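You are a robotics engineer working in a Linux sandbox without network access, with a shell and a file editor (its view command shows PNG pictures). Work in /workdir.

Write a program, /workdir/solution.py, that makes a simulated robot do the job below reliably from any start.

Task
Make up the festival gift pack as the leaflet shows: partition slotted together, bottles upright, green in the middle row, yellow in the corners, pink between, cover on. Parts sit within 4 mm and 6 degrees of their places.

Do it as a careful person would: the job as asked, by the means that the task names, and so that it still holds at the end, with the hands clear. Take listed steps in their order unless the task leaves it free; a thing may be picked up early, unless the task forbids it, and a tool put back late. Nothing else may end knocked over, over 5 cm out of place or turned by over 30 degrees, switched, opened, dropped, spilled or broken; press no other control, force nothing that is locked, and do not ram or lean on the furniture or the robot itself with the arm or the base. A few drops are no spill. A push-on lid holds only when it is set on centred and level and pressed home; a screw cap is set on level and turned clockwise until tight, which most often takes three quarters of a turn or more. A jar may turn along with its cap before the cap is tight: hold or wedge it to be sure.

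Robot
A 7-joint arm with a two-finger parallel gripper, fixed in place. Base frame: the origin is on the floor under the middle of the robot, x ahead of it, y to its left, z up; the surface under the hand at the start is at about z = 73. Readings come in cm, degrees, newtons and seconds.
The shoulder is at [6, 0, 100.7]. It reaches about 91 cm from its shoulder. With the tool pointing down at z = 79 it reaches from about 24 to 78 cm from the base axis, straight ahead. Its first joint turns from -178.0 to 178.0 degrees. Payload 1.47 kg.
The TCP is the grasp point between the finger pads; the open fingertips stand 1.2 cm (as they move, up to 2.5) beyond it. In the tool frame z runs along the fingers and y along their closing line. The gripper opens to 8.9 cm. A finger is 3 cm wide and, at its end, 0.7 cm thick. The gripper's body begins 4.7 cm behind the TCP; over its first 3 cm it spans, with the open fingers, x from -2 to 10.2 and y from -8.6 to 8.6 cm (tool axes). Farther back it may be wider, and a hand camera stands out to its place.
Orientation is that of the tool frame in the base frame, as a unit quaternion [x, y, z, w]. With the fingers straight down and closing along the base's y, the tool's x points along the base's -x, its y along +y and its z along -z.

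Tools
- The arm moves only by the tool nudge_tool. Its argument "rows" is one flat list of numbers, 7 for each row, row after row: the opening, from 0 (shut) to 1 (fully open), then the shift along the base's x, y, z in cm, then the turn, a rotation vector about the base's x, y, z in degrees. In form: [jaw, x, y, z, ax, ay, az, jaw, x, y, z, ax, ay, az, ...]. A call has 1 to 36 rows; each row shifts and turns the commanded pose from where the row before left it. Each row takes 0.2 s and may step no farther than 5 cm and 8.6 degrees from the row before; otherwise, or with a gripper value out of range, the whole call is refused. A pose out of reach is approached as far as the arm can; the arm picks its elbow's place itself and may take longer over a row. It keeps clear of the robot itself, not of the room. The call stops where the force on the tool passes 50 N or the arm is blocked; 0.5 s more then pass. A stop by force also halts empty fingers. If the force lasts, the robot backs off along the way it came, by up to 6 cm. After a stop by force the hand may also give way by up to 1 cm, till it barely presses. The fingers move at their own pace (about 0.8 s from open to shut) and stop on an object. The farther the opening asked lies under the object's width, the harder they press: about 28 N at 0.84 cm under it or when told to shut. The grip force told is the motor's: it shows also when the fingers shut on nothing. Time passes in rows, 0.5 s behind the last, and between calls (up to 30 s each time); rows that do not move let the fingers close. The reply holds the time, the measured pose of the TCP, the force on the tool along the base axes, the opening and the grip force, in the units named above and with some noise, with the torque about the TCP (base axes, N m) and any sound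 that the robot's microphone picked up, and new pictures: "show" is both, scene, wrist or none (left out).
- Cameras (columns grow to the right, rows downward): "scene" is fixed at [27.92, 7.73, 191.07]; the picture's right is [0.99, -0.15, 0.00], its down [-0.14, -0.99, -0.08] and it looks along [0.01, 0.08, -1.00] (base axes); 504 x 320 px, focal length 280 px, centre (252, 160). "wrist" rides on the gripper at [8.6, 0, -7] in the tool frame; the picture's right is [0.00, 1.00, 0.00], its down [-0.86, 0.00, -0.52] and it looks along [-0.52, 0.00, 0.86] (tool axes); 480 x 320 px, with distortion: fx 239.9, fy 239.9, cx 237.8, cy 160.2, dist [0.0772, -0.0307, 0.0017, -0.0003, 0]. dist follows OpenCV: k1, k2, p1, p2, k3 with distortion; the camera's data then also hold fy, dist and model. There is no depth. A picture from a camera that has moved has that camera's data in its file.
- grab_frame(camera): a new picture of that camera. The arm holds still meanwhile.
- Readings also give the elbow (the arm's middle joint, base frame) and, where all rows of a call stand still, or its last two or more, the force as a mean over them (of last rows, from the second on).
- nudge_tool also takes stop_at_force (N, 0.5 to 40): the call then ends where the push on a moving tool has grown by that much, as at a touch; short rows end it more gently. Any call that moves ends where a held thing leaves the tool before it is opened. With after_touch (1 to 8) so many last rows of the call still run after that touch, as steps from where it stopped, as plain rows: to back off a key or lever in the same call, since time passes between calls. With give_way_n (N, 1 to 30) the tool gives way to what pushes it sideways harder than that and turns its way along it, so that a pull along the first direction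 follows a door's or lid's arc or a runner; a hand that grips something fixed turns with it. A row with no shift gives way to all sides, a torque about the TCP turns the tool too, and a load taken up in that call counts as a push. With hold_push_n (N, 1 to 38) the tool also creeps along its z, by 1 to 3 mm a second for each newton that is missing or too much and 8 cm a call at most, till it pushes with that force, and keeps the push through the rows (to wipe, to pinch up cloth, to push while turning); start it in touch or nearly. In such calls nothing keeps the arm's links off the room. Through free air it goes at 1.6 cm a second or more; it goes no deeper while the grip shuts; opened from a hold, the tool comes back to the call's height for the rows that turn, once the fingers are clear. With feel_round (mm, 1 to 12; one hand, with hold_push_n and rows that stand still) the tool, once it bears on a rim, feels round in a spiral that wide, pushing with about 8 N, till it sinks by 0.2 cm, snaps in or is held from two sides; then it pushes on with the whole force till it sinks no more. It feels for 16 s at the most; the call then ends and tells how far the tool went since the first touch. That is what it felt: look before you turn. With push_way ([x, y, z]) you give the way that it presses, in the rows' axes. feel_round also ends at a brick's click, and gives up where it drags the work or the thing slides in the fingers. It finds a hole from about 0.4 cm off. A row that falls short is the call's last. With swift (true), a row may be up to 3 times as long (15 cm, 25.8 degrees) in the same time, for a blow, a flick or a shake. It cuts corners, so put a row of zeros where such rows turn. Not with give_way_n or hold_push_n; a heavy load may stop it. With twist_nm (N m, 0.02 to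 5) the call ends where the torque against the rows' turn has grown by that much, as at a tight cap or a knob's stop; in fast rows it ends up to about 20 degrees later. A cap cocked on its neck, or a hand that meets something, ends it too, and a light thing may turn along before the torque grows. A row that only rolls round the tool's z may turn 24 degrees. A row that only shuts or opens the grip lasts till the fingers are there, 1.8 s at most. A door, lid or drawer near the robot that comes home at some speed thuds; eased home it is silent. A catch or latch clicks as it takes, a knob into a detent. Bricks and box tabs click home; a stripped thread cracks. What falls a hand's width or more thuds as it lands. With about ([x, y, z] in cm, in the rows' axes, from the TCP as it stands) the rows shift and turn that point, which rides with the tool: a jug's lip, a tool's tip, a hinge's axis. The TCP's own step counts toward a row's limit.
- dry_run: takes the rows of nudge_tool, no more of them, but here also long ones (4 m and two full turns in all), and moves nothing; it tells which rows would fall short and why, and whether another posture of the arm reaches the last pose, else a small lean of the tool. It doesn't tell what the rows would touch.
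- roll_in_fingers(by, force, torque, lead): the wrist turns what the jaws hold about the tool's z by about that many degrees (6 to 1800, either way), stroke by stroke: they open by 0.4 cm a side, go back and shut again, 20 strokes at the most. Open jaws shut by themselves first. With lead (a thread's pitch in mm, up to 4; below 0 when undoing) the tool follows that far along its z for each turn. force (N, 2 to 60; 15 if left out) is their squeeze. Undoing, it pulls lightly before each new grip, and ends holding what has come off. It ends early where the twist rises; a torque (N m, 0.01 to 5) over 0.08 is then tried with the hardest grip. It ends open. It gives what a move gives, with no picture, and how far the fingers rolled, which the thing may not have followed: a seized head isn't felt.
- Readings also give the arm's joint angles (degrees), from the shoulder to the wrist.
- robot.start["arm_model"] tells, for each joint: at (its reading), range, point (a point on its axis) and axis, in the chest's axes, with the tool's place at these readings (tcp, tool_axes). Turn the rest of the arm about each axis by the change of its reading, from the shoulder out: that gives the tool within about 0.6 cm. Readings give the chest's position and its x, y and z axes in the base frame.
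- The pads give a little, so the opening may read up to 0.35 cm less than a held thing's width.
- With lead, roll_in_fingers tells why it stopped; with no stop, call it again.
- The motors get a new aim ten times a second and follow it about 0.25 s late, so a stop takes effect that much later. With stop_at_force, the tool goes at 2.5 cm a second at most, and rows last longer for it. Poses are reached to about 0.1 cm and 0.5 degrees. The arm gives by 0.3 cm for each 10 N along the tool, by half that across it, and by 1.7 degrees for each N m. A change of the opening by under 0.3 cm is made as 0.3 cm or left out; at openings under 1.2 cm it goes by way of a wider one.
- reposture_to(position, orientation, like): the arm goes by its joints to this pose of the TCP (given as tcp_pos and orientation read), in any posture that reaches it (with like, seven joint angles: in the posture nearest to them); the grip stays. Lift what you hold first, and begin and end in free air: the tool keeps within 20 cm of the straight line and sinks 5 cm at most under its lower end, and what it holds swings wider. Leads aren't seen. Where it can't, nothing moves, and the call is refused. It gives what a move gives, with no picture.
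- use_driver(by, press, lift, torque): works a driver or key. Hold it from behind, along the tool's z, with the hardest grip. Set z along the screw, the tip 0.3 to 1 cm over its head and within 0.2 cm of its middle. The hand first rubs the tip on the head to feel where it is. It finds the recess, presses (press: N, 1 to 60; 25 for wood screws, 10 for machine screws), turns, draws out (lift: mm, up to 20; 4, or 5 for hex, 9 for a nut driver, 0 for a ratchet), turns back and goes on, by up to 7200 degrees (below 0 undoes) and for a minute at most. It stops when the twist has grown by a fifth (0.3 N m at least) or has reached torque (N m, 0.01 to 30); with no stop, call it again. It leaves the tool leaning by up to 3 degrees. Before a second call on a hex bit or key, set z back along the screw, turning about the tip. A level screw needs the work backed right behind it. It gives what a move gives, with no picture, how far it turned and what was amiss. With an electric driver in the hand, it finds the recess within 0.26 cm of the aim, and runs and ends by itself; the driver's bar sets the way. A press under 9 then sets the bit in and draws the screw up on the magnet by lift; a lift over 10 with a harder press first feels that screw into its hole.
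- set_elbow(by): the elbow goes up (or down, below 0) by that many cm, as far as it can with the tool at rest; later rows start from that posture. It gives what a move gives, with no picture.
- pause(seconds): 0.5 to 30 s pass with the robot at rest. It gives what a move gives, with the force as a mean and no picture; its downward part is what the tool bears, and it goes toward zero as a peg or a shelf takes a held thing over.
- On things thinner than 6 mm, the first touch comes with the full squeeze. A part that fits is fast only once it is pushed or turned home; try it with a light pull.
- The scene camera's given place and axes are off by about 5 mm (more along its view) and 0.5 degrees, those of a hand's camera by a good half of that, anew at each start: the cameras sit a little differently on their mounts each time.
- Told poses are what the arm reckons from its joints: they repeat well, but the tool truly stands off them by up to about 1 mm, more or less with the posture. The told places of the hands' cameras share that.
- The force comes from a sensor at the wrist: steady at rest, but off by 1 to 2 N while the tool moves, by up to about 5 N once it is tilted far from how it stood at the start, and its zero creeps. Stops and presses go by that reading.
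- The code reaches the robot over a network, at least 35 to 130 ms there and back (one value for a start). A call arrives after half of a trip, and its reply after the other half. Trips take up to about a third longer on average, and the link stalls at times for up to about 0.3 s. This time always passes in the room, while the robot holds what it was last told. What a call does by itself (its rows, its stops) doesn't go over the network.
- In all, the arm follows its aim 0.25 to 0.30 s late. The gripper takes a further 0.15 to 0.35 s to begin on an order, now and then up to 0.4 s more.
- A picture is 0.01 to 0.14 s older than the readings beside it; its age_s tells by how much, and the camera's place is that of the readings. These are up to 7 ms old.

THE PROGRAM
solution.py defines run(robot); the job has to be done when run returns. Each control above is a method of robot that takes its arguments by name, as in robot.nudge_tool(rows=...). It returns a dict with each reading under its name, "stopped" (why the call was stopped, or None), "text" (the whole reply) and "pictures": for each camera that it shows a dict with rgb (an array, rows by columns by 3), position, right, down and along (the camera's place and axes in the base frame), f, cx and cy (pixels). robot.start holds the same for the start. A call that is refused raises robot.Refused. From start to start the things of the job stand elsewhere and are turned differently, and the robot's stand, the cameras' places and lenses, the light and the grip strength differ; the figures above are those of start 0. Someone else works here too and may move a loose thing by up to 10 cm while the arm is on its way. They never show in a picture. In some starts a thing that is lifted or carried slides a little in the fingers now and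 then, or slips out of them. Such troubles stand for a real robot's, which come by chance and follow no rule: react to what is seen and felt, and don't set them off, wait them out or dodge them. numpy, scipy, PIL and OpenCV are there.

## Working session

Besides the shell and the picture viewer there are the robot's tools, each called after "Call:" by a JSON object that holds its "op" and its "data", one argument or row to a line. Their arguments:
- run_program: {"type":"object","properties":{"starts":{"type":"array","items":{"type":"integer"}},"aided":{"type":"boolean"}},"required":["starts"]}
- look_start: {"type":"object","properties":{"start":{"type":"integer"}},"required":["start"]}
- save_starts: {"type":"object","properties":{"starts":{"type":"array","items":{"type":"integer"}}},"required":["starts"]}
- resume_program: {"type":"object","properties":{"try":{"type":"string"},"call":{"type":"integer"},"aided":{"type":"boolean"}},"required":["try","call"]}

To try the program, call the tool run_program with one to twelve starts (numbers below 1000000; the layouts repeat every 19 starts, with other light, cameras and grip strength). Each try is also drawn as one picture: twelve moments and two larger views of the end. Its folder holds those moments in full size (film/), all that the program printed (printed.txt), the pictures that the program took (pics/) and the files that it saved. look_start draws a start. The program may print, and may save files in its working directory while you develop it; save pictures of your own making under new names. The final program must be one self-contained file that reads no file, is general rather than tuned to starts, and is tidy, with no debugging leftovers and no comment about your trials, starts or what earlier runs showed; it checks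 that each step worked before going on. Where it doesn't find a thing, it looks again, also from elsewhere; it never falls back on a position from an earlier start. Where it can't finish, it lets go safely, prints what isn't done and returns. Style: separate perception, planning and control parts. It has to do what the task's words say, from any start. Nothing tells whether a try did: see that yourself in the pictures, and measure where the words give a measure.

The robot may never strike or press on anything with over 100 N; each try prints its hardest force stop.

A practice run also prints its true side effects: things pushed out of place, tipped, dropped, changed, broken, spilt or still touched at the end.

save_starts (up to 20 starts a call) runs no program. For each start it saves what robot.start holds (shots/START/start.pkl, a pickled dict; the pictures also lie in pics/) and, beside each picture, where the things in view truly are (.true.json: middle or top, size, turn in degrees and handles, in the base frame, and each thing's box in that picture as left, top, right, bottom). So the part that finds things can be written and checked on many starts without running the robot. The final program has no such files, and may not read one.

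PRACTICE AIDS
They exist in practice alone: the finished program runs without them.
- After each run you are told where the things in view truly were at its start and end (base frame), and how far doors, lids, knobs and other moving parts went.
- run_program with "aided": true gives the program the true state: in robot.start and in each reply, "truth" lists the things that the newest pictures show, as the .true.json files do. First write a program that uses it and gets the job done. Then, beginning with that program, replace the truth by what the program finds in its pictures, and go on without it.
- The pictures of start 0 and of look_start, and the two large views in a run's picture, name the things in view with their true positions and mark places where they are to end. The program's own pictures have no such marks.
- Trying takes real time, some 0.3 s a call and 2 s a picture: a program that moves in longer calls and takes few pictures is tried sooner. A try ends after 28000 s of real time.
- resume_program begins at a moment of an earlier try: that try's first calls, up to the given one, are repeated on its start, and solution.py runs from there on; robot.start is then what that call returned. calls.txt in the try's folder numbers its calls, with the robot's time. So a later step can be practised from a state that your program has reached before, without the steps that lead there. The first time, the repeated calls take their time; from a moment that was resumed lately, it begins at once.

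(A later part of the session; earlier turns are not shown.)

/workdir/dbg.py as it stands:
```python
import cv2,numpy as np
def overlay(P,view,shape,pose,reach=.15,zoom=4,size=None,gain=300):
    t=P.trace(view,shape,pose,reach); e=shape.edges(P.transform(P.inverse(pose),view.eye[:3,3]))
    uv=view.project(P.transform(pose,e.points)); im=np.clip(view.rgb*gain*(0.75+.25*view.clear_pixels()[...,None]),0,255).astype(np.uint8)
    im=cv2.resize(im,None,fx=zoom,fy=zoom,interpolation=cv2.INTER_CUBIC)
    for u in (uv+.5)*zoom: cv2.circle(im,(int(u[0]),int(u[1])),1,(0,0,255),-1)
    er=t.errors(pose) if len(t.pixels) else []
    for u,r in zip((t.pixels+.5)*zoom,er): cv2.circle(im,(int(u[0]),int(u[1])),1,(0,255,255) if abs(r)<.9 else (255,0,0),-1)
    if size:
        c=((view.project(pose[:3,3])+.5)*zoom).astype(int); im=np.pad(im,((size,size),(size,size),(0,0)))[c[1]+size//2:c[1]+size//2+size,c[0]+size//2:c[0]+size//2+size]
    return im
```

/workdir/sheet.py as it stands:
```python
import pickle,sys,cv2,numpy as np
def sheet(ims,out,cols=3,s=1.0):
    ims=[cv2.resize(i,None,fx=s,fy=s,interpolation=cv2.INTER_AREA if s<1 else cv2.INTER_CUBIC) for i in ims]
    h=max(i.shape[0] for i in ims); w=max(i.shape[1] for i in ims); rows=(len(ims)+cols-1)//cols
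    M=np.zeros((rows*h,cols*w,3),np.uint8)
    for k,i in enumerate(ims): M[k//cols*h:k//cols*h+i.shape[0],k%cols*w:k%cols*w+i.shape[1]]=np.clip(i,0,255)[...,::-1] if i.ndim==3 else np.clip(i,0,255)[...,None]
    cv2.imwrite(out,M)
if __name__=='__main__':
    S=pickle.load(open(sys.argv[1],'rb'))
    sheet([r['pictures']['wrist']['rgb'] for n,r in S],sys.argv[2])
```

```bash
cd /workdir; sed -n 1,380p src/d_ctl.py
```

```text
# =============================================================================
# Control: the arm
# =============================================================================
class Mishap(Exception):
    """A step went wrong in a way that another attempt may mend."""


class OutOfReach(Mishap):
    """The arm fell short of its aim."""


class GiveUp(Exception):
    """The job can't be carried on."""


@dataclass
class Load:
    """The part in the fingers."""
    handling: Handling
    held: np.ndarray            # its pose in the tool's frame
    way: list                   # the tool's poses by which it came from where it waited


class Arm:
    """Moves the tool along paths and keeps the latest readings."""

    def __init__(self, robot, camera, planner):
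        self.robot, self.camera, self.planner = robot, camera, planner
        self.reply = robot.start
        self.aim = self.pose    # the pose that the arm was last told to hold
        self.opening = self.gap
        self.load = None

    @property
    def pose(self):
        return tool_pose(self.reply)

    @property
    def gap(self):
        return self.reply['finger_gap']

    @property
    def force(self):
        return np.array(self.reply.get('mean force', self.reply['wrist_force']), float)

    def follow(self, path, opening=None, rest=0, look=False, **options):
        """Runs through a path's poses, then stands for rest rows. Tells whether it touched nothing."""
        if opening is not None:
            self.opening = opening
        path = list(path) + [path[-1]] * rest
        while path:
            rows = self.next_rows(path)
            if look and not path:
                options['show'] = 'wrist'
            self.reply = self.robot.nudge_tool(rows=rows, **options)
            self.take_stock(settled=rest >= 2 and not path)
            if self.reply['stopped']:
                if 'stop_at_force' in options:
                    return False
                raise Mishap(f"the arm was stopped: {self.reply['stopped']}")
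        return True

    def next_rows(self, path):
        """Takes as much off the front of a path as one call can run, and moves the aim there."""
        rows = []
        while path and len(rows) < 36:
            steps = steady(self.aim, path[0], 4.9)
            turn = (rotation_of(steps[0]) * rotation_of(self.aim).inv()).as_rotvec(degrees=True)
            rows.append([min(1.0, self.opening / FULL_GAP), *(steps[0][:3, 3] - self.aim[:3, 3]), *turn])
            self.aim = steps[0]
            if len(steps) == 1:
                path.pop(0)
        return [float(value) for row in rows for value in row]

    def take_stock(self, settled):
        """Brings the aim into line with the readings, and notices if the load is gone."""
        length, turn = separation(self.aim, self.pose)
        if turn > (0.6 if settled else 2.0):
            self.aim = self.pose
        elif self.reply['stopped'] or length > (0.13 if settled else 0.8):
            note('resync', length) if not self.reply['stopped'] else None
            self.aim = frame(self.pose[:3, 3], turn=rotation_of(self.aim))
        if self.load and self.gap < self.load.handling.width / 2:
            self.load = None
            raise Mishap('the part slipped out of the fingers')
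        if length > 1.5 and not self.reply['stopped']:
            raise OutOfReach('the arm fell short of its aim')

    def glide(self, goal, pace=2.5, **options):
        self.follow(straight(self.aim, goal, pace), **options)

    def swing(self, goal, pace=2.8, **options):
        self.follow(self.planner.swing(self.aim, goal, pace), **options)

    def rise(self, z):
        """Goes up to a height: straight at first, then as the arm's reach allows."""
        if self.aim[2, 3] < z - 0.5:
            free = raised(self.aim, min(6.0, z - self.aim[2, 3]))
            top = self.planner.within_reach(at_least(free, z))
            try:
                self.follow(straight(self.aim, free, 1.5) + straight(free, top, 2.5))
            except OutOfReach:
                self.glide(top)

    def travel(self, goal):
        """Takes the empty hand through free air, and brings the elbow back up."""
        try:
            self.reply = self.robot.reposture_to(position=goal[:3, 3].tolist(),
                                                 orientation=rotation_of(goal).as_quat().tolist(),
                                                 like=self.planner.posture(goal).tolist())
        except self.robot.Refused:
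            self.swing(goal)
        else:
            self.aim = goal
            self.take_stock(settled=False)

    def view_from(self, pose, opening=None):
        self.swing(pose, 2.2 if self.load else 2.8, opening=opening, rest=2, look=True)
        return self.view()

    def view(self):
        """What the wrist camera showed at the end of the last move."""
        return View(self.camera, self.reply)

    def touches(self, goal, force, pace=0.4):
        """Creeps toward a goal. Tells whether it met something on the way."""
        return not self.follow(steady(self.aim, goal, pace), stop_at_force=force)

    def creep(self, goal):
        """Creeps to a goal, trying once more after a touch. Tells whether it got there, or very nearly."""
        return any(not self.touches(goal, 5.0) or separation(self.pose, goal)[0] < 0.7 for _ in range(2))

    def lower_into(self, seat, slide):
        """Lowers the load till it stands, at most slide over the seat, and presses it home. Tells whether it could."""
        tare, below = self.force, raised(seat, -0.5)
        for _ in range(8):
            top = at_least(below, self.aim[2, 3])
            near = raised(below, min(top[2, 3] - below[2, 3], 0.9))
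            if self.follow([top] + steady(top, near, 0.35) + steady(near, below, 0.15), stop_at_force=3.5):
                return False
            note('down', self.pose[:3, 3] - seat[:3, 3])
            if self.pose[2, 3] - seat[2, 3] < slide:
                return self.press(raised(below, -0.2), tare)
            if not self.ease_past(tare):
                return False
            below[:2, 3] = self.aim[:2, 3]
        return False

    def press(self, goal, tare):
        """Presses the load down lightly, and eases off again. Tells whether it was borne."""
        if self.touches(goal, 7.0, 0.15):
            return True
        borne = self.force[2] - tare[2] > 3.0
        self.follow([raised(self.aim, self.pose[2, 3] - self.aim[2, 3])])
        return borne

    def ease_past(self, tare):
        """Presses lightly on what the load has caught on and yields sideways. Tells whether it came free."""
        step = np.array([0, 0, -0.12])
        for _ in range(7):
            self.follow([shifted(self.aim, step)], rest=3)
            push = self.force - tare
            note('  press', self.pose[:3, 3], push, self.reply['torque'])
            if step[2] < 0 and push[2] < 0.7 and np.linalg.norm(push[:2]) < 1.0:
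                return True
            step = np.r_[np.clip(0.06 * push[:2], -0.1, 0.1), -0.12 if push[2] < 2.8 else 0.0 if push[2] < 4.0 else 0.08]
        return False

    def let_go(self):
        opening, self.load = self.load.handling.opening, None
        try:
            self.follow([self.aim], opening, rest=3)
        except Mishap:          # a stop halts the fingers too
            self.follow([self.aim], opening, rest=3)


# =============================================================================
# Control: looking for things
# =============================================================================
class Lookout:
    """Takes the camera about and keeps track of where things are."""

    def __init__(self, arm, places):
        self.arm, self.camera, self.planner = arm, arm.camera, arm.planner
        self.cells = [place for place in places if place.handling is BOTTLE]
        self.table = TABLE_Z
        self.base = self.rack = self.cover = None
        self.crate = []         # where caps were seen at first
        self.racked = []        # (kind, pose) of the strips that were last seen in the rack
        self.slotted = []       # the places that hold their strips
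        self.waiting = []       # (colour, pose) of the bottles that aren't packed yet
        self.packed = {}        # for each cell that holds its bottle, the bottle's pose in the base's frame

    def point(self, position, height):
        return np.array([*position[:2], self.table + height])

    def fly_over(self, pose):
        """Takes the empty hand over the top of everything till it is above a pose."""
        self.arm.rise(self.table + TRAVEL_HEIGHT)
        self.arm.travel(self.planner.within_reach(at_least(pose, self.table + TRAVEL_HEIGHT)))

    def go_to(self, pose, opening):
        self.fly_over(pose)
        self.arm.swing(pose, opening=opening, rest=2)

    def visit(self, stations, opening=None):
        """Takes the empty hand to each station, and yields the views."""
        self.fly_over(stations[0])
        for station in stations:
            try:
                yield self.arm.view_from(station, opening)
            except OutOfReach:
                yield self.arm.view_from(self.arm.aim)

    def survey(self):
        """Looks along the table till it has seen the base, the cover, the strips and the bottles."""
        self.arm.rise(self.table + 39)
        views, caps, racks = [], [], []
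        for bearing in (40, 0, 80, -40, 20, 60, 120, -20, 100):
            station = self.planner.station(self.planner.around(bearing, 56, self.table), 54)
            view, = self.visit([station], FULL_GAP)
            views.append(view)
            self.camera.balance([seen.raw for seen in views])
            if self.base is None and (found := find_base(view, self.table + BASE_HEIGHT)):
                self.base = found.pose
            if self.cover is None and (found := find_cover(view, self.table + BOARD + COVER_HEIGHT)):
                self.cover = found.pose
            if found := find_rack(view, self.table + BOARD + STRIP_HEIGHT):
                racks.append(found)
            caps += [f.pose[:3, 3] for _, f in find_caps([view], *view.footprint(self.table + BOARD + BOTTLE_HEIGHT))]
            if len(views) >= 3 and self.base is not None and self.cover is not None and racks and len(caps) >= 10:
                self.rack, self.crate = max(racks, key=lambda rack: rack[0])[1], caps
                return
        raise GiveUp('not all of the parts could be found')

    def calibrate(self):
        """Learns the camera's true seat and the table's height from the empty base."""
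        for _ in range(3):
            centre, stations = self.base[:3, 3], []
            for twist, lean, distance, aside in ((0, 0, 33, 0), (80, 0, 33, 7), (80, 29, 29, -7), (0, 29, 27, 0),
                                                 (-80, 29, 29, 7), (-80, 0, 33, -7), (0, 15, 34, 9)):
                heading = self.planner.homeward(centre) + twist
                stations.append(self.planner.station(centre + aside * unit(heading + 90), distance, heading, lean))
            found = calibrate(self.camera, list(self.visit(stations)), self.base)
            note('calibrated', self.camera.correction, found)
            if found.holds(0.85):
                self.base, self.table = found.pose, found.pose[2, 3] - BASE_HEIGHT
                return
            self.camera.correction = np.zeros(6)
            self.seek_base()
        raise GiveUp('the base could not be measured')

    # ---- the base ------------------------------------------------------------
    def fit_base(self, views, guess):
        """The base's fit near a guess, allowing for all that is known to hide it."""
        load = self.arm.load
        through_cover = load is not None and load.handling is COVER
        for view in views:
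            view.bottles = [pose for _, pose in self.waiting]
            if through_cover:
                view.cover = view.tool @ load.held
            elif load and load.handling is BOTTLE:
                view.bottles.append(view.tool @ load.held)
        caps = self.packed.values()
        shape = CapShape([cap[:3, 3] for cap in caps]) if through_cover else BaseShape(caps)
        found = fit(views, shape, guess, (0.5, 0.5, 0, 0, 0, 2))
        note('base', found)
        return found

    def update_base(self, views):
        """Measures the base where it was, or wherever else the last view shows it. Tells whether it could."""
        def sure(candidate):
            return candidate.holds(0.5, 30) and candidate.doubt[:2].max() < 0.04

        found = self.fit_base(views, self.base)
        if not sure(found) and (elsewhere := find_base(views[-1], self.base[2, 3], yaw_of(self.base), self.packed.values())):
            found = self.fit_base(views[-1:], raised(elsewhere.pose, self.base[2, 3] - elsewhere.pose[2, 3]))
        if sure(found):
            self.base = found.pose
        return sure(found)

    def seek_base(self):
        stations = self.planner.stations_round(self.base[:3, 3], 34)
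        if not any(self.update_base([view]) for view in self.visit(stations, FULL_GAP)):
            raise GiveUp('the base could not be found again')

    def in_base(self, pose):
        return (np.abs(transform(inverse(self.base), pose[:3, 3])[:2]) < LIP_HALF).all()

    # ---- the parts that wait -------------------------------------------------
    def board(self):
        """The middle of the top of the board with the rack and the cover; its y axis points to the table's edge."""
        rack = frame(self.point(self.rack[:3, 3], BOARD), yaw_of(self.rack))
        return nearest_way_round(rack, yaw_of(self.cover)) @ frame((0, -RACK_ON_BOARD, 0))

    def obstacles(self, strip, floor=BOARD + COMB):
        """What stands round a strip, and a floor at a height over the table."""
        strips = [(kind, pose) for kind, pose in self.racked if not shares_edge(strip, pose)]
        strips += [(place.kind, self.base @ place.pose) for place in self.slotted]
        walls = [(self.base @ frame(unit(90 * side) * (LIP_HALF[side % 2] + 0.35), 90 * side), (0.35, LIP_HALF[1 - side % 2] + 0.7))
                 for side in range(4)]
        return Obstacles([(frame(self.point(strip[:3, 3], floor)), (99, 99)), (raised(self.board(), -0.4), BOARD_HALF),
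                          (self.cover, COVER_HALF)] + walls
                         + [(pose, (STRIP_LENGTH[kind] / 2, STRIP_THICKNESS / 2)) for kind, pose in strips]
                         + [(frame(cap), (3, 3)) for cap in self.crate if apart(frame(cap), strip) < 30])

    def standing_strips(self, kind):
        """Yields the poses of the strips of a kind in the rack, in the order in which they are best taken."""
        centre = self.point(self.rack[:3, 3], BOARD + STRIP_HEIGHT)
        heading = yaw_of(nearest_way_round(self.rack, self.planner.homeward(centre)))
        for k, view in enumerate(self.visit(self.planner.stations_round(centre, 24, heading), FULL_GAP)):
            half, turn = (6, 6) if k == 0 else (14, 30)
            self.racked = [strip for strip in find_strips(view, frame(centre, heading), (half, half), turn)
                           if not self.in_base(strip[1])]
            note('strips', self.racked)
            for pose in sorted((pose for other, pose in self.racked if other == kind), key=lambda pose: -apart(pose, self.cover)):
                close = self.arm.view_from(self.planner.station(pose[:3, 3], 21, yaw_of(pose)))
                found = fit([close], StripShape(kind), pose, (0.5, 0.5, 0, 0, 0, 2), (0.3, 0.15))
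                note('strip', found)
                if found.holds(0.4):
                    yield found.pose

    def seek_fallen_strip(self, kind, count):
        """The pose of a strip that has fallen; None if count of its kind stand in the rack, or if none is found."""
        rack, base = self.rack[:3, 3], self.base[:3, 3]
        known = None
        for spot in (rack, (rack + base) / 2, base):
            views = list(self.visit(self.planner.stations_aslant(self.point(spot, 4)), FULL_GAP))
            guesses = []
            if known is None:
                self.racked, askew = sort_rack(views, frame(self.point(rack, BOARD + STRIP_HEIGHT), yaw_of(self.rack)))
                note('standing', count, ' '.join(k for k, _ in self.racked))
                if sum(other == kind for other, _ in self.racked) >= count:
                    return None
                known = [pose for _, pose in self.racked] + [self.base @ place.pose for place in self.slotted]
                guesses = [pose for other, pose in askew if other == kind]
            guesses = [pose for score, pose in find_fallen_strips(views, kind, self.table) if score > 0.3] + guesses
            note('fallen', guesses)
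            for pose in [pose for pose in guesses if not any(shares_edge(pose, other) for other in known)][:3]:
                middle = transform(pose, (0, 0, -STRIP_HEIGHT / 2))
                heading = self.planner.homeward(middle) + wrap(yaw_along(pose) - self.planner.homeward(middle), 180)
                pose = measure_strip(list(self.visit(self.planner.stations_aslant(middle, heading))), kind, pose)
                if pose is not None and not any(shares_edge(pose, other) for other in known):
                    return pose
        return None

    def count_bottles(self):
        """Lists the bottles that aren't packed, looking from more sides while some are missing."""
        centre = self.point(np.median(self.crate, 0), BOARD + BOTTLE_HEIGHT)
        stations = self.planner.stations_round(centre - 6 * unit(self.planner.bearing(centre)), 37)
        views, self.waiting = [], []
        for view in self.visit(stations, FULL_GAP):
            views.append(view)
            if len(views) < 3:
                continue
            for colour, found in find_caps(views[-3:], frame(centre), (32, 32)):
                known = [pose for _, pose in self.waiting] + [self.base @ pose for pose in self.packed.values()]
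                if all(apart(found.pose, pose) > 2.5 for pose in known):
                    self.waiting.append((colour, found.pose))
            note('bottles', [(c, p[:3, 3]) for c, p in self.waiting])
            if len(self.waiting) + len(self.packed) >= BOTTLE_COUNT:
                break

    def next_bottle(self, colour):
        """Strikes the bottle of a colour that is nearest to the base off the list, and returns its pose."""
        if all(other != colour for other, _ in self.waiting):
            self.count_bottles()
        choices = [k for k, (other, _) in enumerate(self.waiting) if other == colour]
        if not choices:
            raise GiveUp(f'no upright {colour} bottle could be found')
        return self.waiting.pop(min(choices, key=lambda k: apart(self.waiting[k][1], self.base)))[1]

    def seek_cover(self):
        """Measures the cover, whether it still waits or lies on the pack. Tells whether it could."""
        heights = (BOARD + COVER_HEIGHT, BASE_HEIGHT - LEDGE_DEPTH + COVER_HEIGHT)
        stations = [self.planner.stations_round(self.point(pose[:3, 3], height), 26)
                    for pose, height in zip((self.cover, self.base), heights)]
        for view in self.visit([station for pair in zip(*stations) for station in pair], FULL_GAP):
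            for height in heights:
                if found := find_cover(view, self.table + height):
```

```bash
cd /workdir; sed -n 381,720p src/d_ctl.py; cat src/y_drop.py src/x_exp.py src/z_dev.py
```

```text
                    note('cover', found)
                    self.cover = nearest_way_round(found.pose, self.planner.bearing(found.pose[:3, 3]) + 90)
                    return True
        return False

    # ---- the parts that were put in ------------------------------------------
    def inspect(self, place):
        """Looks at a place from two sides, and if need be from two more. Tells whether its part sits in it."""
        for distance, aside, turn in ((24, 5, 90), (28, 7, 45)):
            seat = self.base @ place.pose
            centre = seat[:3, 3] - 4 * unit(self.planner.bearing(seat[:3, 3]))
            stations = [self.planner.station(centre + side * aside * unit(yaw_of(seat) + turn), distance) for side in (1, -1)]
            views = list(self.visit(stations, FULL_GAP))
            if place.handling is not COVER and not self.update_base(views):
                self.seek_base()
            elif place in self.review_cells(views) if place.handling is BOTTLE else self.shows(views, place):
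                return True
        return False

    def review_cells(self, views):
        """Measures the bottles that the views show in cells of their colour, and returns those cells."""
        caps = find_caps(views, self.base @ frame((0, 0, BOTTLE_HEIGHT - BASE_DEPTH)), np.add(LIP_HALF, 1))
        seen = {cell: inverse(self.base) @ found.pose for colour, found in caps for cell in self.cells
                if colour == cell.kind and separation(self.base @ cell.pose, found.pose)[0] < 0.8}
        note('cells', len(seen), len(self.packed), [(self.cells.index(c), (p - c.pose)[:3, 3]) for c, p in seen.items()])
        self.packed.update(seen)
        return seen

    def off_centre(self):
        """The cells whose bottles stand too far from their middles."""
        return [cell for cell, pose in self.packed.items() if apart(pose, cell.pose) > 0.25]

    def shows(self, views, place):
        """Whether the views show a strip or the cover in its place."""
        seat = self.base @ place.pose
        if place.handling is STRIP:
            found = fit(views, StripShape(place.kind), seat, (0, 0.3, 0.3, 0, 0, 1), (0.3, 0.15))
        else:
            found = fit(views, CoverShape, seat, (0.3, 0.3, 0.5, 2, 2, 2))
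        length, turn = separation(seat, found.pose)
        note('inspect', place.kind, found.support, (inverse(seat) @ found.pose)[:3, 3], turn)
        return found.holds() and length < 0.4 and turn < 2.0


# =============================================================================
# Control: the job
# =============================================================================
class Job:
    """Fills the leaflet's places one by one."""

    def __init__(self, robot):
        camera = Camera(robot.start)
        self.planner = Planner(robot.start, camera)
        self.arm = Arm(robot, camera, self.planner)
        self.places = leaflet()
        self.to_do = list(self.places)
        self.lookout = Lookout(self.arm, self.places)

    def run(self):
        self.lookout.survey()
        self.lookout.calibrate()
        self.lookout.seek_cover()
        while self.to_do:
            if self.to_do[0] not in self.lookout.packed:
                self.fill(self.to_do[0])
                self.tidy()
            self.to_do.pop(0)

    def fill(self, place):
        pick = self.pick_strip if place.handling is STRIP else self.pick_bottle if place.handling is BOTTLE else self.pick_cover
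        for failures in range(8):
            with self.attempt(place):
                if not (failures and place.handling is STRIP and self.pick_fallen_strip(place)):
                    pick(place)
                self.put(place)
            if self.lookout.inspect(place):
                if place.handling is STRIP:
                    self.lookout.slotted.append(place)
                return
            self.lookout.waiting = []
        raise GiveUp(f'the {place.name} could not be put in its place')

    def tidy(self):
        """Centres the bottles that have shifted in their cells."""
        for _ in range(2):
            for cell in self.lookout.off_centre():
                with self.attempt(cell):
                    self.centre_bottle(cell)
                self.lookout.inspect(cell)

    @contextlib.contextmanager
    def attempt(self, place):
        try:
            yield
        except Mishap as mishap:
            print(f'{place.name}: {mishap}')
            note('MISHAP', mishap)
            self.withdraw()

    # ---- picking -------------------------------------------------------------
    def pick_strip(self, place):
        lookout = self.lookout
        for part in lookout.standing_strips(place.kind):
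            if grip := lookout.obstacles(part).choose(self.planner.rack_grips(part, place, lookout.base), part):
                break
        else:
            raise Mishap(f'no {place.name} stands free in the rack')
        view = self.arm.view_from(grip.hover(part, 5.6), grip.opening)
        found = fit([view], StripShape(place.kind), part, (0, 0.3, 0, 0, 0, 0), (0.3, 0.15))
        note('strip hover', grip.lean, grip.depth, grip.aside, grip.lead_in[0].depth, grip.lead_in[0].askew, found)
        if not found.holds(0.5):
            raise Mishap('the strip is no longer where it was')
        self.take(found.pose, grip, place)

    def pick_bottle(self, place):
        self.take(*self.approach_bottle(self.lookout.next_bottle(place.kind), place), place)

    def approach_bottle(self, part, place):
        """Brings the open fingers over a bottle's cap. Returns its exact pose and the grip for it."""
        grip = self.planner.bottle_grip(part, place, self.lookout.base)
        stations = [shifted(grip.pose(part), 5 * unit(yaw_of(grip.pose(part))) + [0, 0, 11]), raised(grip.pose(part), 3.9)]
        views = list(self.lookout.visit(stations, BOTTLE.opening))
        found = fit_cap(views, part)
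        note('cap', grip.lean, found)
        if not found.holds() or place.kind not in [colour_at(view, found.pose) for view in views]:
            raise Mishap('the bottle is no longer where it was')
        return found.pose, grip

    def pick_cover(self, place):
        if not self.lookout.seek_cover():
            raise GiveUp('the cover could not be found again')
        part = self.lookout.cover
        grip = self.planner.cover_grip(part, place, self.lookout.base)
        view = self.arm.view_from(raised(grip.pose(part), 4.5), COVER.opening)
        found = fit([view], CoverShape, part, (0.3, 0.3, 0.3, 0, 0, 1))
        note('cover hover', grip.lean, found)
        if not found.holds():
            raise Mishap('the cover is no longer where it was')
        self.take(found.pose, grip, place)

    def take(self, part, grip, place):
        """Grasps a part and lifts it to the carrying height."""
        way = self.planner.way_out(grip, part, place, self.lookout.base)
        self.grasp(part, grip, place.handling, way)
        self.arm.follow([pose for start, end, pace in zip(way, way[1:], (1.2, 2.0, 2.0)) for pose in straight(start, end, pace)])
        if self.arm.gap > 1.1 * place.handling.width + 0.2:
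            raise Mishap('the part does not sit right in the fingers')

    def grasp(self, part, grip, handling, way):
        """Shuts the fingers on a part from just above it."""
        arm = self.arm
        if not all(arm.creep(pose) for pose in grip.way_in(part)):
            raise Mishap('the fingers met something on their way down')
        arm.follow([arm.aim], 0.0, rest=5)
        note('gripped', arm.gap, (inverse(arm.pose) @ part)[:3, 3])
        if arm.gap < handling.width / 2:
            arm.follow([arm.aim], grip.opening, rest=3)
            raise Mishap('the fingers did not get hold of the part')
        arm.load = Load(handling, grip.held(part, arm.pose), way)

    # ---- placing -------------------------------------------------------------
    def put(self, place):
        """Sets the load into its place; where it jams, the base is measured anew and the aim varied."""
        arm, lookout = self.arm, self.lookout
        turn, _ = self.planner.way_round(place, lookout.base, arm.load.held)

        def seat(x=0.0, y=0.0):
            return lookout.base @ place.pose @ frame((x, y, 0), turn) @ inverse(arm.load.held)

        for offset in ((0, 0), (0, 0), (0.13, 0), (-0.13, 0), (0, 0.15), (0, -0.15)):
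            stations = self.planner.stations_over_base(raised(seat(), place.drop), lookout.base)
            if not any(lookout.update_base([self.look_past_load(station)]) for station in stations):
                raise Mishap('the base is no longer where it was')
            over = raised(seat(*offset), place.drop)
            arm.swing(over, 2.0, rest=2)
            if arm.touches(raised(seat(*offset), place.handling.entry + 1.6), 5.0, 0.5):
                raise Mishap('something is in the way over the pack')
            if arm.lower_into(seat(*offset), place.handling.slide):
                note('home', True, (arm.pose - seat())[:3, 3])
                arm.let_go()
                return
            note('AGAIN')
            arm.rise(over[2, 3])
        raise Mishap('the part does not go into its place')

    def centre_bottle(self, cell):
        part, grip = self.approach_bottle(self.lookout.base @ self.lookout.packed[cell], cell)
        self.set_over(part, grip, BOTTLE, (self.lookout.base @ cell.pose)[:3, 3])

    def set_over(self, part, grip, handling, position):
        """Lifts a part a little and sets it down again at a position close by."""
        arm, start = self.arm, grip.pose(part)
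        self.grasp(part, grip, handling, [start] + [raised(start, 0.8)] * 3)
        seat = shifted(start, position - transform(arm.pose, arm.load.held[:3, 3]))
        note('CENTRE', (seat - start)[:3, 3])
        arm.follow(straight(arm.aim, raised(start, 0.8), 0.4) + straight(raised(start, 0.8), raised(seat, 0.8), 0.2))
        if not arm.lower_into(seat, handling.slide):
            raise Mishap('the part does not settle')
        arm.let_go()

    def look_past_load(self, station):
        """The view from a station. If the cover is held, the view also tells how it now sits in the fingers."""
        view, load = self.arm.view_from(station), self.arm.load
        if load.handling is COVER:
            found = fit([view], CoverShape, view.tool @ load.held, (0.3, 0.3, 1, 1, 1, 3))
            note('in hand', found.support, (inverse(view.tool @ load.held) @ found.pose)[:3, 3], separation(view.tool @ load.held, found.pose)[1])
            if found.holds():
                load.held = inverse(view.tool) @ found.pose
        return view

    # ---- when something went wrong -------------------------------------------
    def pick_fallen_strip(self, place):
        """Takes up a strip of the place's kind that has fallen. Tells whether there was one."""
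        lookout = self.lookout
        lookout.seek_cover()
        part = lookout.seek_fallen_strip(place.kind, sum(other.kind == place.kind for other in self.to_do))
        if part is None:
            return False
        grip = self.face_grip(part, place.kind)
        if grip is None and lies_flat(part) and self.pinch_edges(part, place.kind):
            part = self.lay_on_cover(part)
            grip = self.face_grip(part, place.kind)
        if grip is None:
            self.make_room(part, place.kind)
            raise Mishap('the fingers had no room round the fallen strip')
        note('raising', part, roll_of(part), 'lean', grip.lean, 'depth', grip.depth, 'askew', grip.askew, 'along', grip.along, grip.opening)
        lookout.go_to(grip.hover(part, 10), grip.opening)
        self.take(part, grip, place)
        self.regrip(place, grip.turn)
        return True

    def face_grip(self, part, kind):
        return self.lookout.obstacles(part).choose(self.planner.face_grips(part, kind, self.lookout.cover), part)

    def pinch_edges(self, part, kind):
        """Takes up a lying strip by its edges. Tells whether it could."""
        arm, lookout, face = self.arm, self.lookout, face_of(part)
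        grips = self.planner.edge_grips(face, kind, face_of(lookout.cover @ jutting_from_cover(part)))
        grip = lookout.obstacles(part, floor=-9).choose(grips, face)
        if grip is None:
            return False
        lookout.go_to(grip.hover(face, 10), grip.opening)
        if not arm.creep(grip.hover(face, 0.9)):
            return False
        touched = arm.touches(grip.hover(face, -1.0), 3.0, 0.15)
        note('edge touch', touched, grip.lean, grip.along, (inverse(grip.pose(face)) @ arm.pose)[:3, 3], arm.reply['torque'], arm.force)
        start = arm.aim
        arm.follow([start], 0.0, rest=4)
        note('edges', arm.gap, arm.force)
        if abs(arm.gap - STRIP_HEIGHT) > 0.5:
            arm.follow([start], grip.opening, rest=3)
            return False
        clear = self.planner.within_reach(at_least(start, lookout.table + CARRY_HEIGHT + 4))
        arm.load = Load(FLAT_STRIP, grip.held(face, arm.pose), [start, clear, clear, clear])
        arm.rise(clear[2, 3])
        return True

    def lay_on_cover(self, part):
        """Lays the pinched strip where the fingers can get round it, and returns its new pose."""
        rest = jutting_from_cover(part)
        return self.set_on_cover([face_of(rest)]) @ inverse(face_of(rest)) @ rest

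    def regrip(self, place, turn):
        """Stands the held strip on the cover, between the open fingers, and takes it anew by its middle."""
        part = self.set_on_cover([STANDING_ON_COVER, STANDING_ON_COVER @ frame(yaw=180)])
        self.take(part, self.planner.strip_grip(part, place, self.lookout.base, [turn]), place)

    def set_on_cover(self, poses):
        """Sets the load down at the handiest of some poses on the cover, and returns where it now is."""
        arm = self.arm
        part = self.planner.spot_on_cover(self.lookout.cover, poses, arm.load.held)
        seat = part @ inverse(arm.load.held)
        arm.swing(self.planner.within_reach(raised(seat, 5)), 2.0, rest=2)
        if not arm.touches(raised(seat, 1.5), 4.0) and not arm.touches(raised(seat, -1.5), 4.0, 0.25):
            raise Mishap('the cover is no longer where it was')
        note('laid', (arm.pose - seat)[:3, 3])
        arm.let_go()
        return part

    def make_room(self, part, kind):
        """Moves the cover away from a fallen strip, or slides the strip away from what it lies against."""
        lookout, cover = self.lookout, self.lookout.cover
        board = lookout.board()
        side = -np.sign(transform(inverse(board), lookout.base[:3, 3])[0])
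        shift = side * 5.0 - transform(inverse(board), cover[:3, 3])[0]
        x, y, _ = np.abs(transform(inverse(cover), face_of(part)[:3, 3])) - [*COVER_HALF, 0]
        if side * shift > 1.5 and 0 < max(x, y) < 9:
            note('SHIFT COVER', shift)
            grip = self.planner.cover_grip(cover, self.places[-1], lookout.base)
            lookout.go_to(grip.hover(cover, 4), grip.opening)
            self.set_over(cover, grip, COVER, transform(cover, (shift, 0, 0)))
        elif lies_flat(part):
            self.slide(part, kind)
        else:
            raise GiveUp('a strip has fallen where the fingers cannot get round it')

    def slide(self, part, kind):
        """Draws a lying strip along under the shut fingertips."""
        arm, lookout = self.arm, self.lookout
        face, obstacles = frame(face_of(part)[:3, 3], yaw_along(part)), lookout.obstacles(part, floor=-9)
        shift = freeing_shift(face, kind, obstacles, lookout.board())
        grip = obstacles.choose(self.planner.touching_grips(face, kind), face)
        note('SLIDE', shift, grip)
        if grip is None or not shift.any():
            raise GiveUp('a strip has fallen where the fingers cannot get round it')
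        lookout.go_to(grip.hover(face, 5), grip.opening)
        if arm.touches(grip.hover(face, -1.5), 3.0, 0.25):
            arm.follow([arm.aim] * 3 + straight(arm.aim, shifted(arm.aim, shift), 0.25), hold_push_n=4.0)

    def withdraw(self):
        """Puts back what the hand holds, if anything, and takes the hand up into free air."""
        arm = self.arm
        try:
            if arm.load:
                start, lifted, clear, inner = arm.load.way
                arm.rise(inner[2, 3])
                arm.swing(inner, 2.0)
                arm.follow(straight(inner, clear, 2.0) + straight(clear, lifted, 2.0))
                arm.touches(raised(start, -0.3), 4.0)
        except Mishap as mishap:
            print(f'While putting a part back: {mishap}')
            if arm.load:
                arm.touches(raised(arm.aim, self.lookout.table + 3 - arm.aim[2, 3]), 4.0)
        if arm.load:
            arm.let_go()
        arm.rise(self.lookout.table + TRAVEL_HEIGHT)


def run(robot):
    job = Job(robot)
    try:
        job.run()
    except (GiveUp, Mishap, robot.Refused) as trouble:
        print(f'Stopped: {trouble}.')
        print('Not put in place:', ', '.join(place.name for place in job.to_do))
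        with contextlib.suppress(Mishap, robot.Refused):
            job.withdraw()
    else:
        print('The gift pack is made up.')


# ---- development: drops parts on purpose, by opening the fingers ----
import random
DROP = dict(strip=1.0, bottle=0.6, cover=1.0, early=0.4, skip=True)
class _Dropper:
    def __init__(s, robot):
        s._r = robot; s.start = robot.start; s.Refused = robot.Refused; s.left = None; s.job = None; s.done = set()
        s.rnd = random.Random(int(abs(sum(robot.start['tcp_pos'])) * 100) + SEED); s.load = None
    def __getattr__(s, name): return getattr(s._r, name)
    def nudge_tool(s, rows, **k):
        load = s.job.arm.load
        if load is not s.load:
            s.load = load; s.left = None
            key = len(s.job.to_do)
            if load and key not in s.done:
                s.done.add(key)
                kind = 'strip' if load.handling is STRIP else 'bottle' if load.handling is BOTTLE else 'cover'
                if s.rnd.random() < DROP[kind]:
                    s.left = s.rnd.choice([3, 4, 4, 5, 6]) if s.rnd.random() < DROP['early'] * (kind == 'strip') else s.rnd.randrange(7, 30)
        R = np.array(rows).reshape(-1, 7)
        if s.left is None or not load: return s._r.nudge_tool(rows=rows, **k)
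        if s.left >= len(R):
            s.left -= len(R); return s._r.nudge_tool(rows=rows, **k)
        R = R[:s.left + 3].copy(); R[s.left:, 0] = (load.handling.width + 0.45) / FULL_GAP
        R = np.vstack([R, [R[-1, 0], 0, 0, 0, 0, 0, 0]]); n = s.left; s.left = None
        s._r.nudge_tool(rows=R.ravel().tolist())
        r = dict(s._r.nudge_tool(rows=[0.0] * 7)); r['stopped'] = 'dropped on purpose'
        note('DROPPED', n, r['tcp_pos'])
        return r
_Job = Job
class Job(_Job):
    def __init__(s, robot):
        d = _Dropper(robot); super().__init__(d); d.job = s
    def run(s):
        DROP.update(strip=1.0, early=0.6)
        L = s.lookout
        L.survey(); L.calibrate(); L.seek_cover()
        while s.to_do[0].handling is STRIP:
            s.fill(s.to_do[0]); s.to_do.pop(0)
    def pick_fallen_strip(s, place):
        note('TRUTH', [(t['name'][:5], t['centre'], t['yaw'], t['tilt']) for t in s.arm.reply['truth'] if t['tilt'] > 4.5 and 'eaflet' not in t['name']])
        return super().pick_fallen_strip(place)


# ---- development wrapper ----
import pickle, traceback
np.set_printoptions(suppress=True, linewidth=220, precision=2)
_LOG = []; _CALLS = []
def _fmt(w):
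    if isinstance(w, Fit):
        return f"[{w.pose[:3,3]} yaw {yaw_of(w.pose):.1f} tilt {tilt_of(w.pose):.1f} sup {w.support:.2f} n {w.matches} sd {np.round(w.doubt,3)}]"
    if isinstance(w, np.ndarray) and w.shape == (4, 4):
        return f"<{w[:3,3]} yaw {yaw_of(w):.1f} tilt {tilt_of(w):.1f}>"
    if isinstance(w, (float, np.floating)): return f"{w:.2f}"
    if isinstance(w, (list, tuple)): return '(' + ' '.join(_fmt(x) for x in w) + ')'
    return str(w)
def note(*words):
    _LOG.append(f"#{len(_CALLS)} " + ' '.join(_fmt(w) for w in words))
class _Spy:
    def __init__(s, robot): s._r = robot; s.start = robot.start; s.Refused = robot.Refused
    def __getattr__(s, name):
        f = getattr(s._r, name)
        def g(**k):
            try: r = f(**k)
            except s.Refused as e:
                _LOG.append(f"   REFUSED {name} {e}"); raise
            _CALLS.append((name, k, r))
            extra = [l for l in r['text'].split('\n') if l.split(':')[0] not in ('time_s','tcp_pos','orientation','wrist_force','torque','finger_gap','gripper_force','joint angles','elbow','chest position','chest axes','mean force',"joints allow a turn about the tool's z of")]
            extra=[e for e in extra if 'changed by as much' not in e and 'stops so far' not in e]
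            if extra or r['stopped'] and 'changed by as much' not in r['stopped']: _LOG.append(f"   #{len(_CALLS)} t={r['time_s']} {r['tcp_pos']} gap {r['finger_gap']} stop={(r['stopped'] or '')[:60]} {[e[:150] for e in extra if not e.startswith('stopped in row')]}")
            return r
        return g
_run = run
def run(robot):
    try: _run(_Spy(robot))
    except Exception: 
        _LOG.append(traceback.format_exc()); print(traceback.format_exc()[-600:])
    open('log.txt', 'w').write('\n'.join(_LOG) + '\n')
    pickle.dump(robot.start, open('start.pkl', 'wb'))
    for k in range(0, len(_CALLS), 100): pickle.dump(_CALLS[k:k + 100], open(f'calls{k // 100:02d}.pkl', 'wb'))
```

```bash
cd /workdir; ls runs | tail -15; cat lg.py; cat L.py; cat endcheck.py; for d in runs/027*; do echo $d; python lg.py $(basename $d) 'edge|SLIDE|MISHAP|TRUTH' 20; done 2>&1 | cut -c1-260 | head -90
```

```text
026_start0
026_start11
026_start12
026_start2
026_start3
026_start4
026_start6
026_start7
027_start1
027_start11
027_start12
027_start3
027_start4
027_start6
027_start7
import sys,re,glob
pat=sys.argv[2] if len(sys.argv)>2 else 'TRUTH|measured|top edge|raising|MISHAP|edge|laid|home|AGAIN|standing|^   #|Error|REFUS'
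n=int(sys.argv[3]) if len(sys.argv)>3 else 14
for d in sorted(glob.glob(f'runs/{sys.argv[1]}*')):
    L=[l for l in open(d+'/log.txt').read().split('\n') if re.search(pat,l)]
    print('==',d)
    for l in L[:n]: print(re.sub(r' +',' ',re.sub(r'standing (\d) .*',lambda m:'standing %s: %d long %d short'%(m[1],m[0].count('long'),m[0].count('short')),l))[:230])
import pickle,re,numpy as np,cv2
import per as P
from per import *
from dbg import overlay
from sheet import sheet
np.set_printoptions(suppress=True,linewidth=200,precision=2)
import glob
def load(d): return pickle.load(open(d+'/start.pkl','rb')),[c for f in sorted(glob.glob(d+'/calls[0-9]*.pkl')) for c in pickle.load(open(f,'rb'))]
class Run:
    def __init__(s,name):
        s.d='/workdir/runs/'+name; s.start,s.calls=load(s.d); s.log=open(s.d+'/log.txt').read().split('\n')
        s.cam=Camera(s.start); s.pics=[k+1 for k,c in enumerate(s.calls) if 'wrist' in c[2].get('pictures',{})]
        s.cam.balance([s.view(k).raw for k in s.pics[:3]])
        for l in s.log:
            if 'calibrated' in l: s.cam.correction=np.array(re.search(r'\[(.*?)\]',l).group(1).split(),float)
    def r(s,k): return s.calls[k-1][2]
    def view(s,k): return View(s.cam,s.r(k))
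    def at(s,word): return [int(l.split()[0][1:]) for l in s.log if l.startswith('#') and (l.split(' ',1)[1]+' ').startswith(word+' ')]
    def truth(s,k,name=''): return [t for t in s.r(k).get('truth',[]) if name in t['name']]
"""dev: end errors from the truth in an aided run's last pictures"""
import sys,glob,os
from L import *
def check(name):
    R=Run(name); tr=R.r(len(R.calls)).get('truth',[])
    for k in R.pics[-2:]:
        for t in R.r(k).get('truth',[]):
            if not any(t['name']==u['name'] and np.linalg.norm(np.subtract(t['centre'],u['centre']))<.5 for u in tr): tr=tr+[t]
    b=[t for t in tr if 'base' in t['name']]
    if not b: return print(name,'no base')
    B=frame(b[0]['centre'],b[0]['yaw']); worst={}
    for t in tr:
        if t is b[0]: continue
        p=transform(inverse(B),t['centre']); key={'khus':'green','rose':'pink','mang':'yellow','long':'long','shor':'short','gift':'cover'}.get(t['name'][:4])
        if not key: continue
        d=min(np.linalg.norm(p[:2]-pl.pose[:2,3]) for pl in leaflet() if pl.kind==key)
        w=worst.setdefault(key,[0,0,0]); w[0]+=1; w[1]=max(w[1],d); w[2]=max(w[2],t['tilt'])
    print(name,' '.join(f"{k}:{v[0]}/{v[1]:.2f}/{v[2]}" for k,v in worst.items()))
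for d in sorted(glob.glob(f'/workdir/runs/{sys.argv[1]}_*')): check(os.path.basename(d))
runs/027_start1
== runs/027_start1
#27 MISHAP the part slipped out of the fingers
#35 TRUTH ()
#74 MISHAP the part slipped out of the fingers
#82 TRUTH ()
#122 MISHAP the part slipped out of the fingers
#130 TRUTH ((short (1.90 63.80 76.80) -43.00 11))
#169 MISHAP the part slipped out of the fingers
#177 TRUTH ((short (-3.80 60.70 73.10) -45.00 90))
#197 SLIDE [ 0.32 -1.16 0. ] Grip(turn=180, lean=0, depth=-0.8, opening=0.0, along=np.float64(0.0), aside=0.0, askew=0.0, lead_in=())
#202 MISHAP the fingers had no room round the fallen strip
#210 TRUTH ((short (-3.50 59.80 73.10) -45.00 90))
#230 edge touch True 16 -1.36 [ 0.12 -0.08 -0.31] (0.00 0.01 -0.01) [-0.4 -0.9 0.6]
#231 edges 0.00 [-1.16 -2.22 4.95]
#232 SLIDE [0. 0. 0.] Grip(turn=180, lean=0, depth=-0.8, opening=0.0, along=np.float64(0.0), aside=0.0, askew=0.0, lead_in=())
== runs/027_start11
#28 MISHAP the part slipped out of the fingers
#36 TRUTH ((long (15.90 46.80 77.80) -44.00 15))
#107 MISHAP the part slipped out of the fingers
#115 TRUTH ((long (15.40 52.30 78.40) -43.00 20))
#140 MISHAP the fingers had no room round the fallen strip
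#148 TRUTH ((long (15.30 52.30 78.40) -43.00 18))
#202 MISHAP the part slipped out of the fingers
#210 TRUTH ((short (6.00 42.50 74.50) -43.00 116))
#231 edge touch True 0 0.00 [ 0.09 0.1 -0.06] (0.05 -0.01 0.03) [ 0.3 -0.4 0.3]
#232 edges 0.00 [-0.42 -1.82 2.97]
#233 SLIDE [ 1.3 -4.31 0. ] Grip(turn=270, lean=0, depth=-0.8, opening=0.0, along=np.float64(0.0), aside=0.0, askew=0.0, lead_in=())
#238 MISHAP the fingers had no room round the fallen strip
#246 TRUTH ((short (6.80 43.50 74.70) -43.00 122))
#267 edge touch True 0 0.00 [ 0.1 0.13 -0.16] (0.08 -0.03 0.03) [ 0.3 -0.4 -0.3]
#268 edges 0.00 [-0.15 -1.2 1.84]
#269 SLIDE [-2.06 -2.18 0. ] Grip(turn=270, lean=0, depth=-0.8, opening=0.0, along=np.float64(0.0), aside=0.0, askew=0.0, lead_in=())
#274 MISHAP the arm fell short of its aim
#282 TRUTH ((short (7.20 44.00 74.80) -43.00 125))
#303 edge touch True 0 0.00 [-0.02 -0.19 -0.53] (0.10 -0.04 0.00) [-0.1 -0.1 -0.2]
#304 edges 0.00 [-0.04 -0.31 -0.42]
== runs/027_start12
#27 MISHAP the part slipped out of the fingers
#35 TRUTH ((long (10.10 65.40 78.00) -50.00 28))
#91 MISHAP the part slipped out of the fingers
#99 TRUTH ((long (29.50 60.60 73.60) -148.00 96))
#130 MISHAP the fingers had no room round the fallen strip
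#138 TRUTH ((long (29.50 60.60 73.60) -148.00 96))
#158 edge touch True 0 9.45 [-0.03 0.01 0.15] (0.00 -0.09 -0.01) [-0.7 0. 0.2]
#159 edges 0.00 [ 0.41 -0.79 3.01]
#160 SLIDE [2. 0.06 0. ] Grip(turn=180, lean=0, depth=-0.8, opening=0.0, along=np.float64(0.0), aside=0.0, askew=0.0, lead_in=())
#165 MISHAP the fingers had no room round the fallen strip
#173 TRUTH ((long (29.60 62.60 73.10) -137.00 90))
#188 SLIDE [7.8 1.78 0. ] Grip(turn=180, lean=0, depth=-0.8, opening=0.0, along=np.float64(0.0), aside=0.0, askew=0.0, lead_in=())
#193 MISHAP the fingers had no room round the fallen strip
#201 TRUTH ((long (36.50 64.30 73.10) -137.00 90))
#221 edge touch True 0 3.78 [ 0.04 0.02 -0.11] (0.14 -0.04 0.01) [-0.2 -1.2 0.6]
#222 edges 0.00 [-1.08 0.64 2.66]
#223 SLIDE [4.38 1.03 0. ] Grip(turn=0, lean=8, depth=-0.8, opening=0.0, along=np.float64(0.0), aside=0.0, askew=0.0, lead_in=())
#228 MISHAP the fingers had no room round the fallen strip
#236 TRUTH ((long (39.30 62.90 73.10) -159.00 90))
#263 edge touch True 24 7.56 [ 0.19 0. -0.47] (0.14 -0.03 0.05) [-0.3 -1.2 0.6]
runs/027_start11
== runs/027_start11
#28 MISHAP the part slipped out of the fingers
#36 TRUTH ((long (15.90 46.80 77.80) -44.00 15))
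#107 MISHAP the part slipped out of the fingers
#115 TRUTH ((long (15.40 52.30 78.40) -43.00 20))
#140 MISHAP the fingers had no room round the fallen strip
#148 TRUTH ((long (15.30 52.30 78.40) -43.00 18))
#202 MISHAP the part slipped out of the fingers
#210 TRUTH ((short (6.00 42.50 74.50) -43.00 116))
#231 edge touch True 0 0.00 [ 0.09 0.1 -0.06] (0.05 -0.01 0.03) [ 0.3 -0.4 0.3]
#232 edges 0.00 [-0.42 -1.82 2.97]
#233 SLIDE [ 1.3 -4.31 0. ] Grip(turn=270, lean=0, depth=-0.8, opening=0.0, along=np.float64(0.0), aside=0.0, askew=0.0, lead_in=())
#238 MISHAP the fingers had no room round the fallen strip
#246 TRUTH ((short (6.80 43.50 74.70) -43.00 122))
#267 edge touch True 0 0.00 [ 0.1 0.13 -0.16] (0.08 -0.03 0.03) [ 0.3 -0.4 -0.3]
#268 edges 0.00 [-0.15 -1.2 1.84]
#269 SLIDE [-2.06 -2.18 0. ] Grip(turn=270, lean=0, depth=-0.8, opening=0.0, along=np.float64(0.0), aside=0.0, askew=0.0, lead_in=())
#274 MISHAP the arm fell short of its aim
#282 TRUTH ((short (7.20 44.00 74.80) -43.00 125))
#303 edge touch True 0 0.00 [-0.02 -0.19 -0.53] (0.10 -0.04 0.00) [-0.1 -0.1 -0.2]
#304 edges 0.00 [-0.04 -0.31 -0.42]
runs/027_start12
== runs/027_start12
#27 MISHAP the part slipped out of the fingers
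#35 TRUTH ((long (10.10 65.40 78.00) -50.00 28))
#91 MISHAP the part slipped out of the fingers
#99 TRUTH ((long (29.50 60.60 73.60) -148.00 96))
#130 MISHAP the fingers had no room round the fallen strip
#138 TRUTH ((long (29.50 60.60 73.60) -148.00 96))
#158 edge touch True 0 9.45 [-0.03 0.01 0.15] (0.00 -0.09 -0.01) [-0.7 0. 0.2]
#159 edges 0.00 [ 0.41 -0.79 3.01]
```

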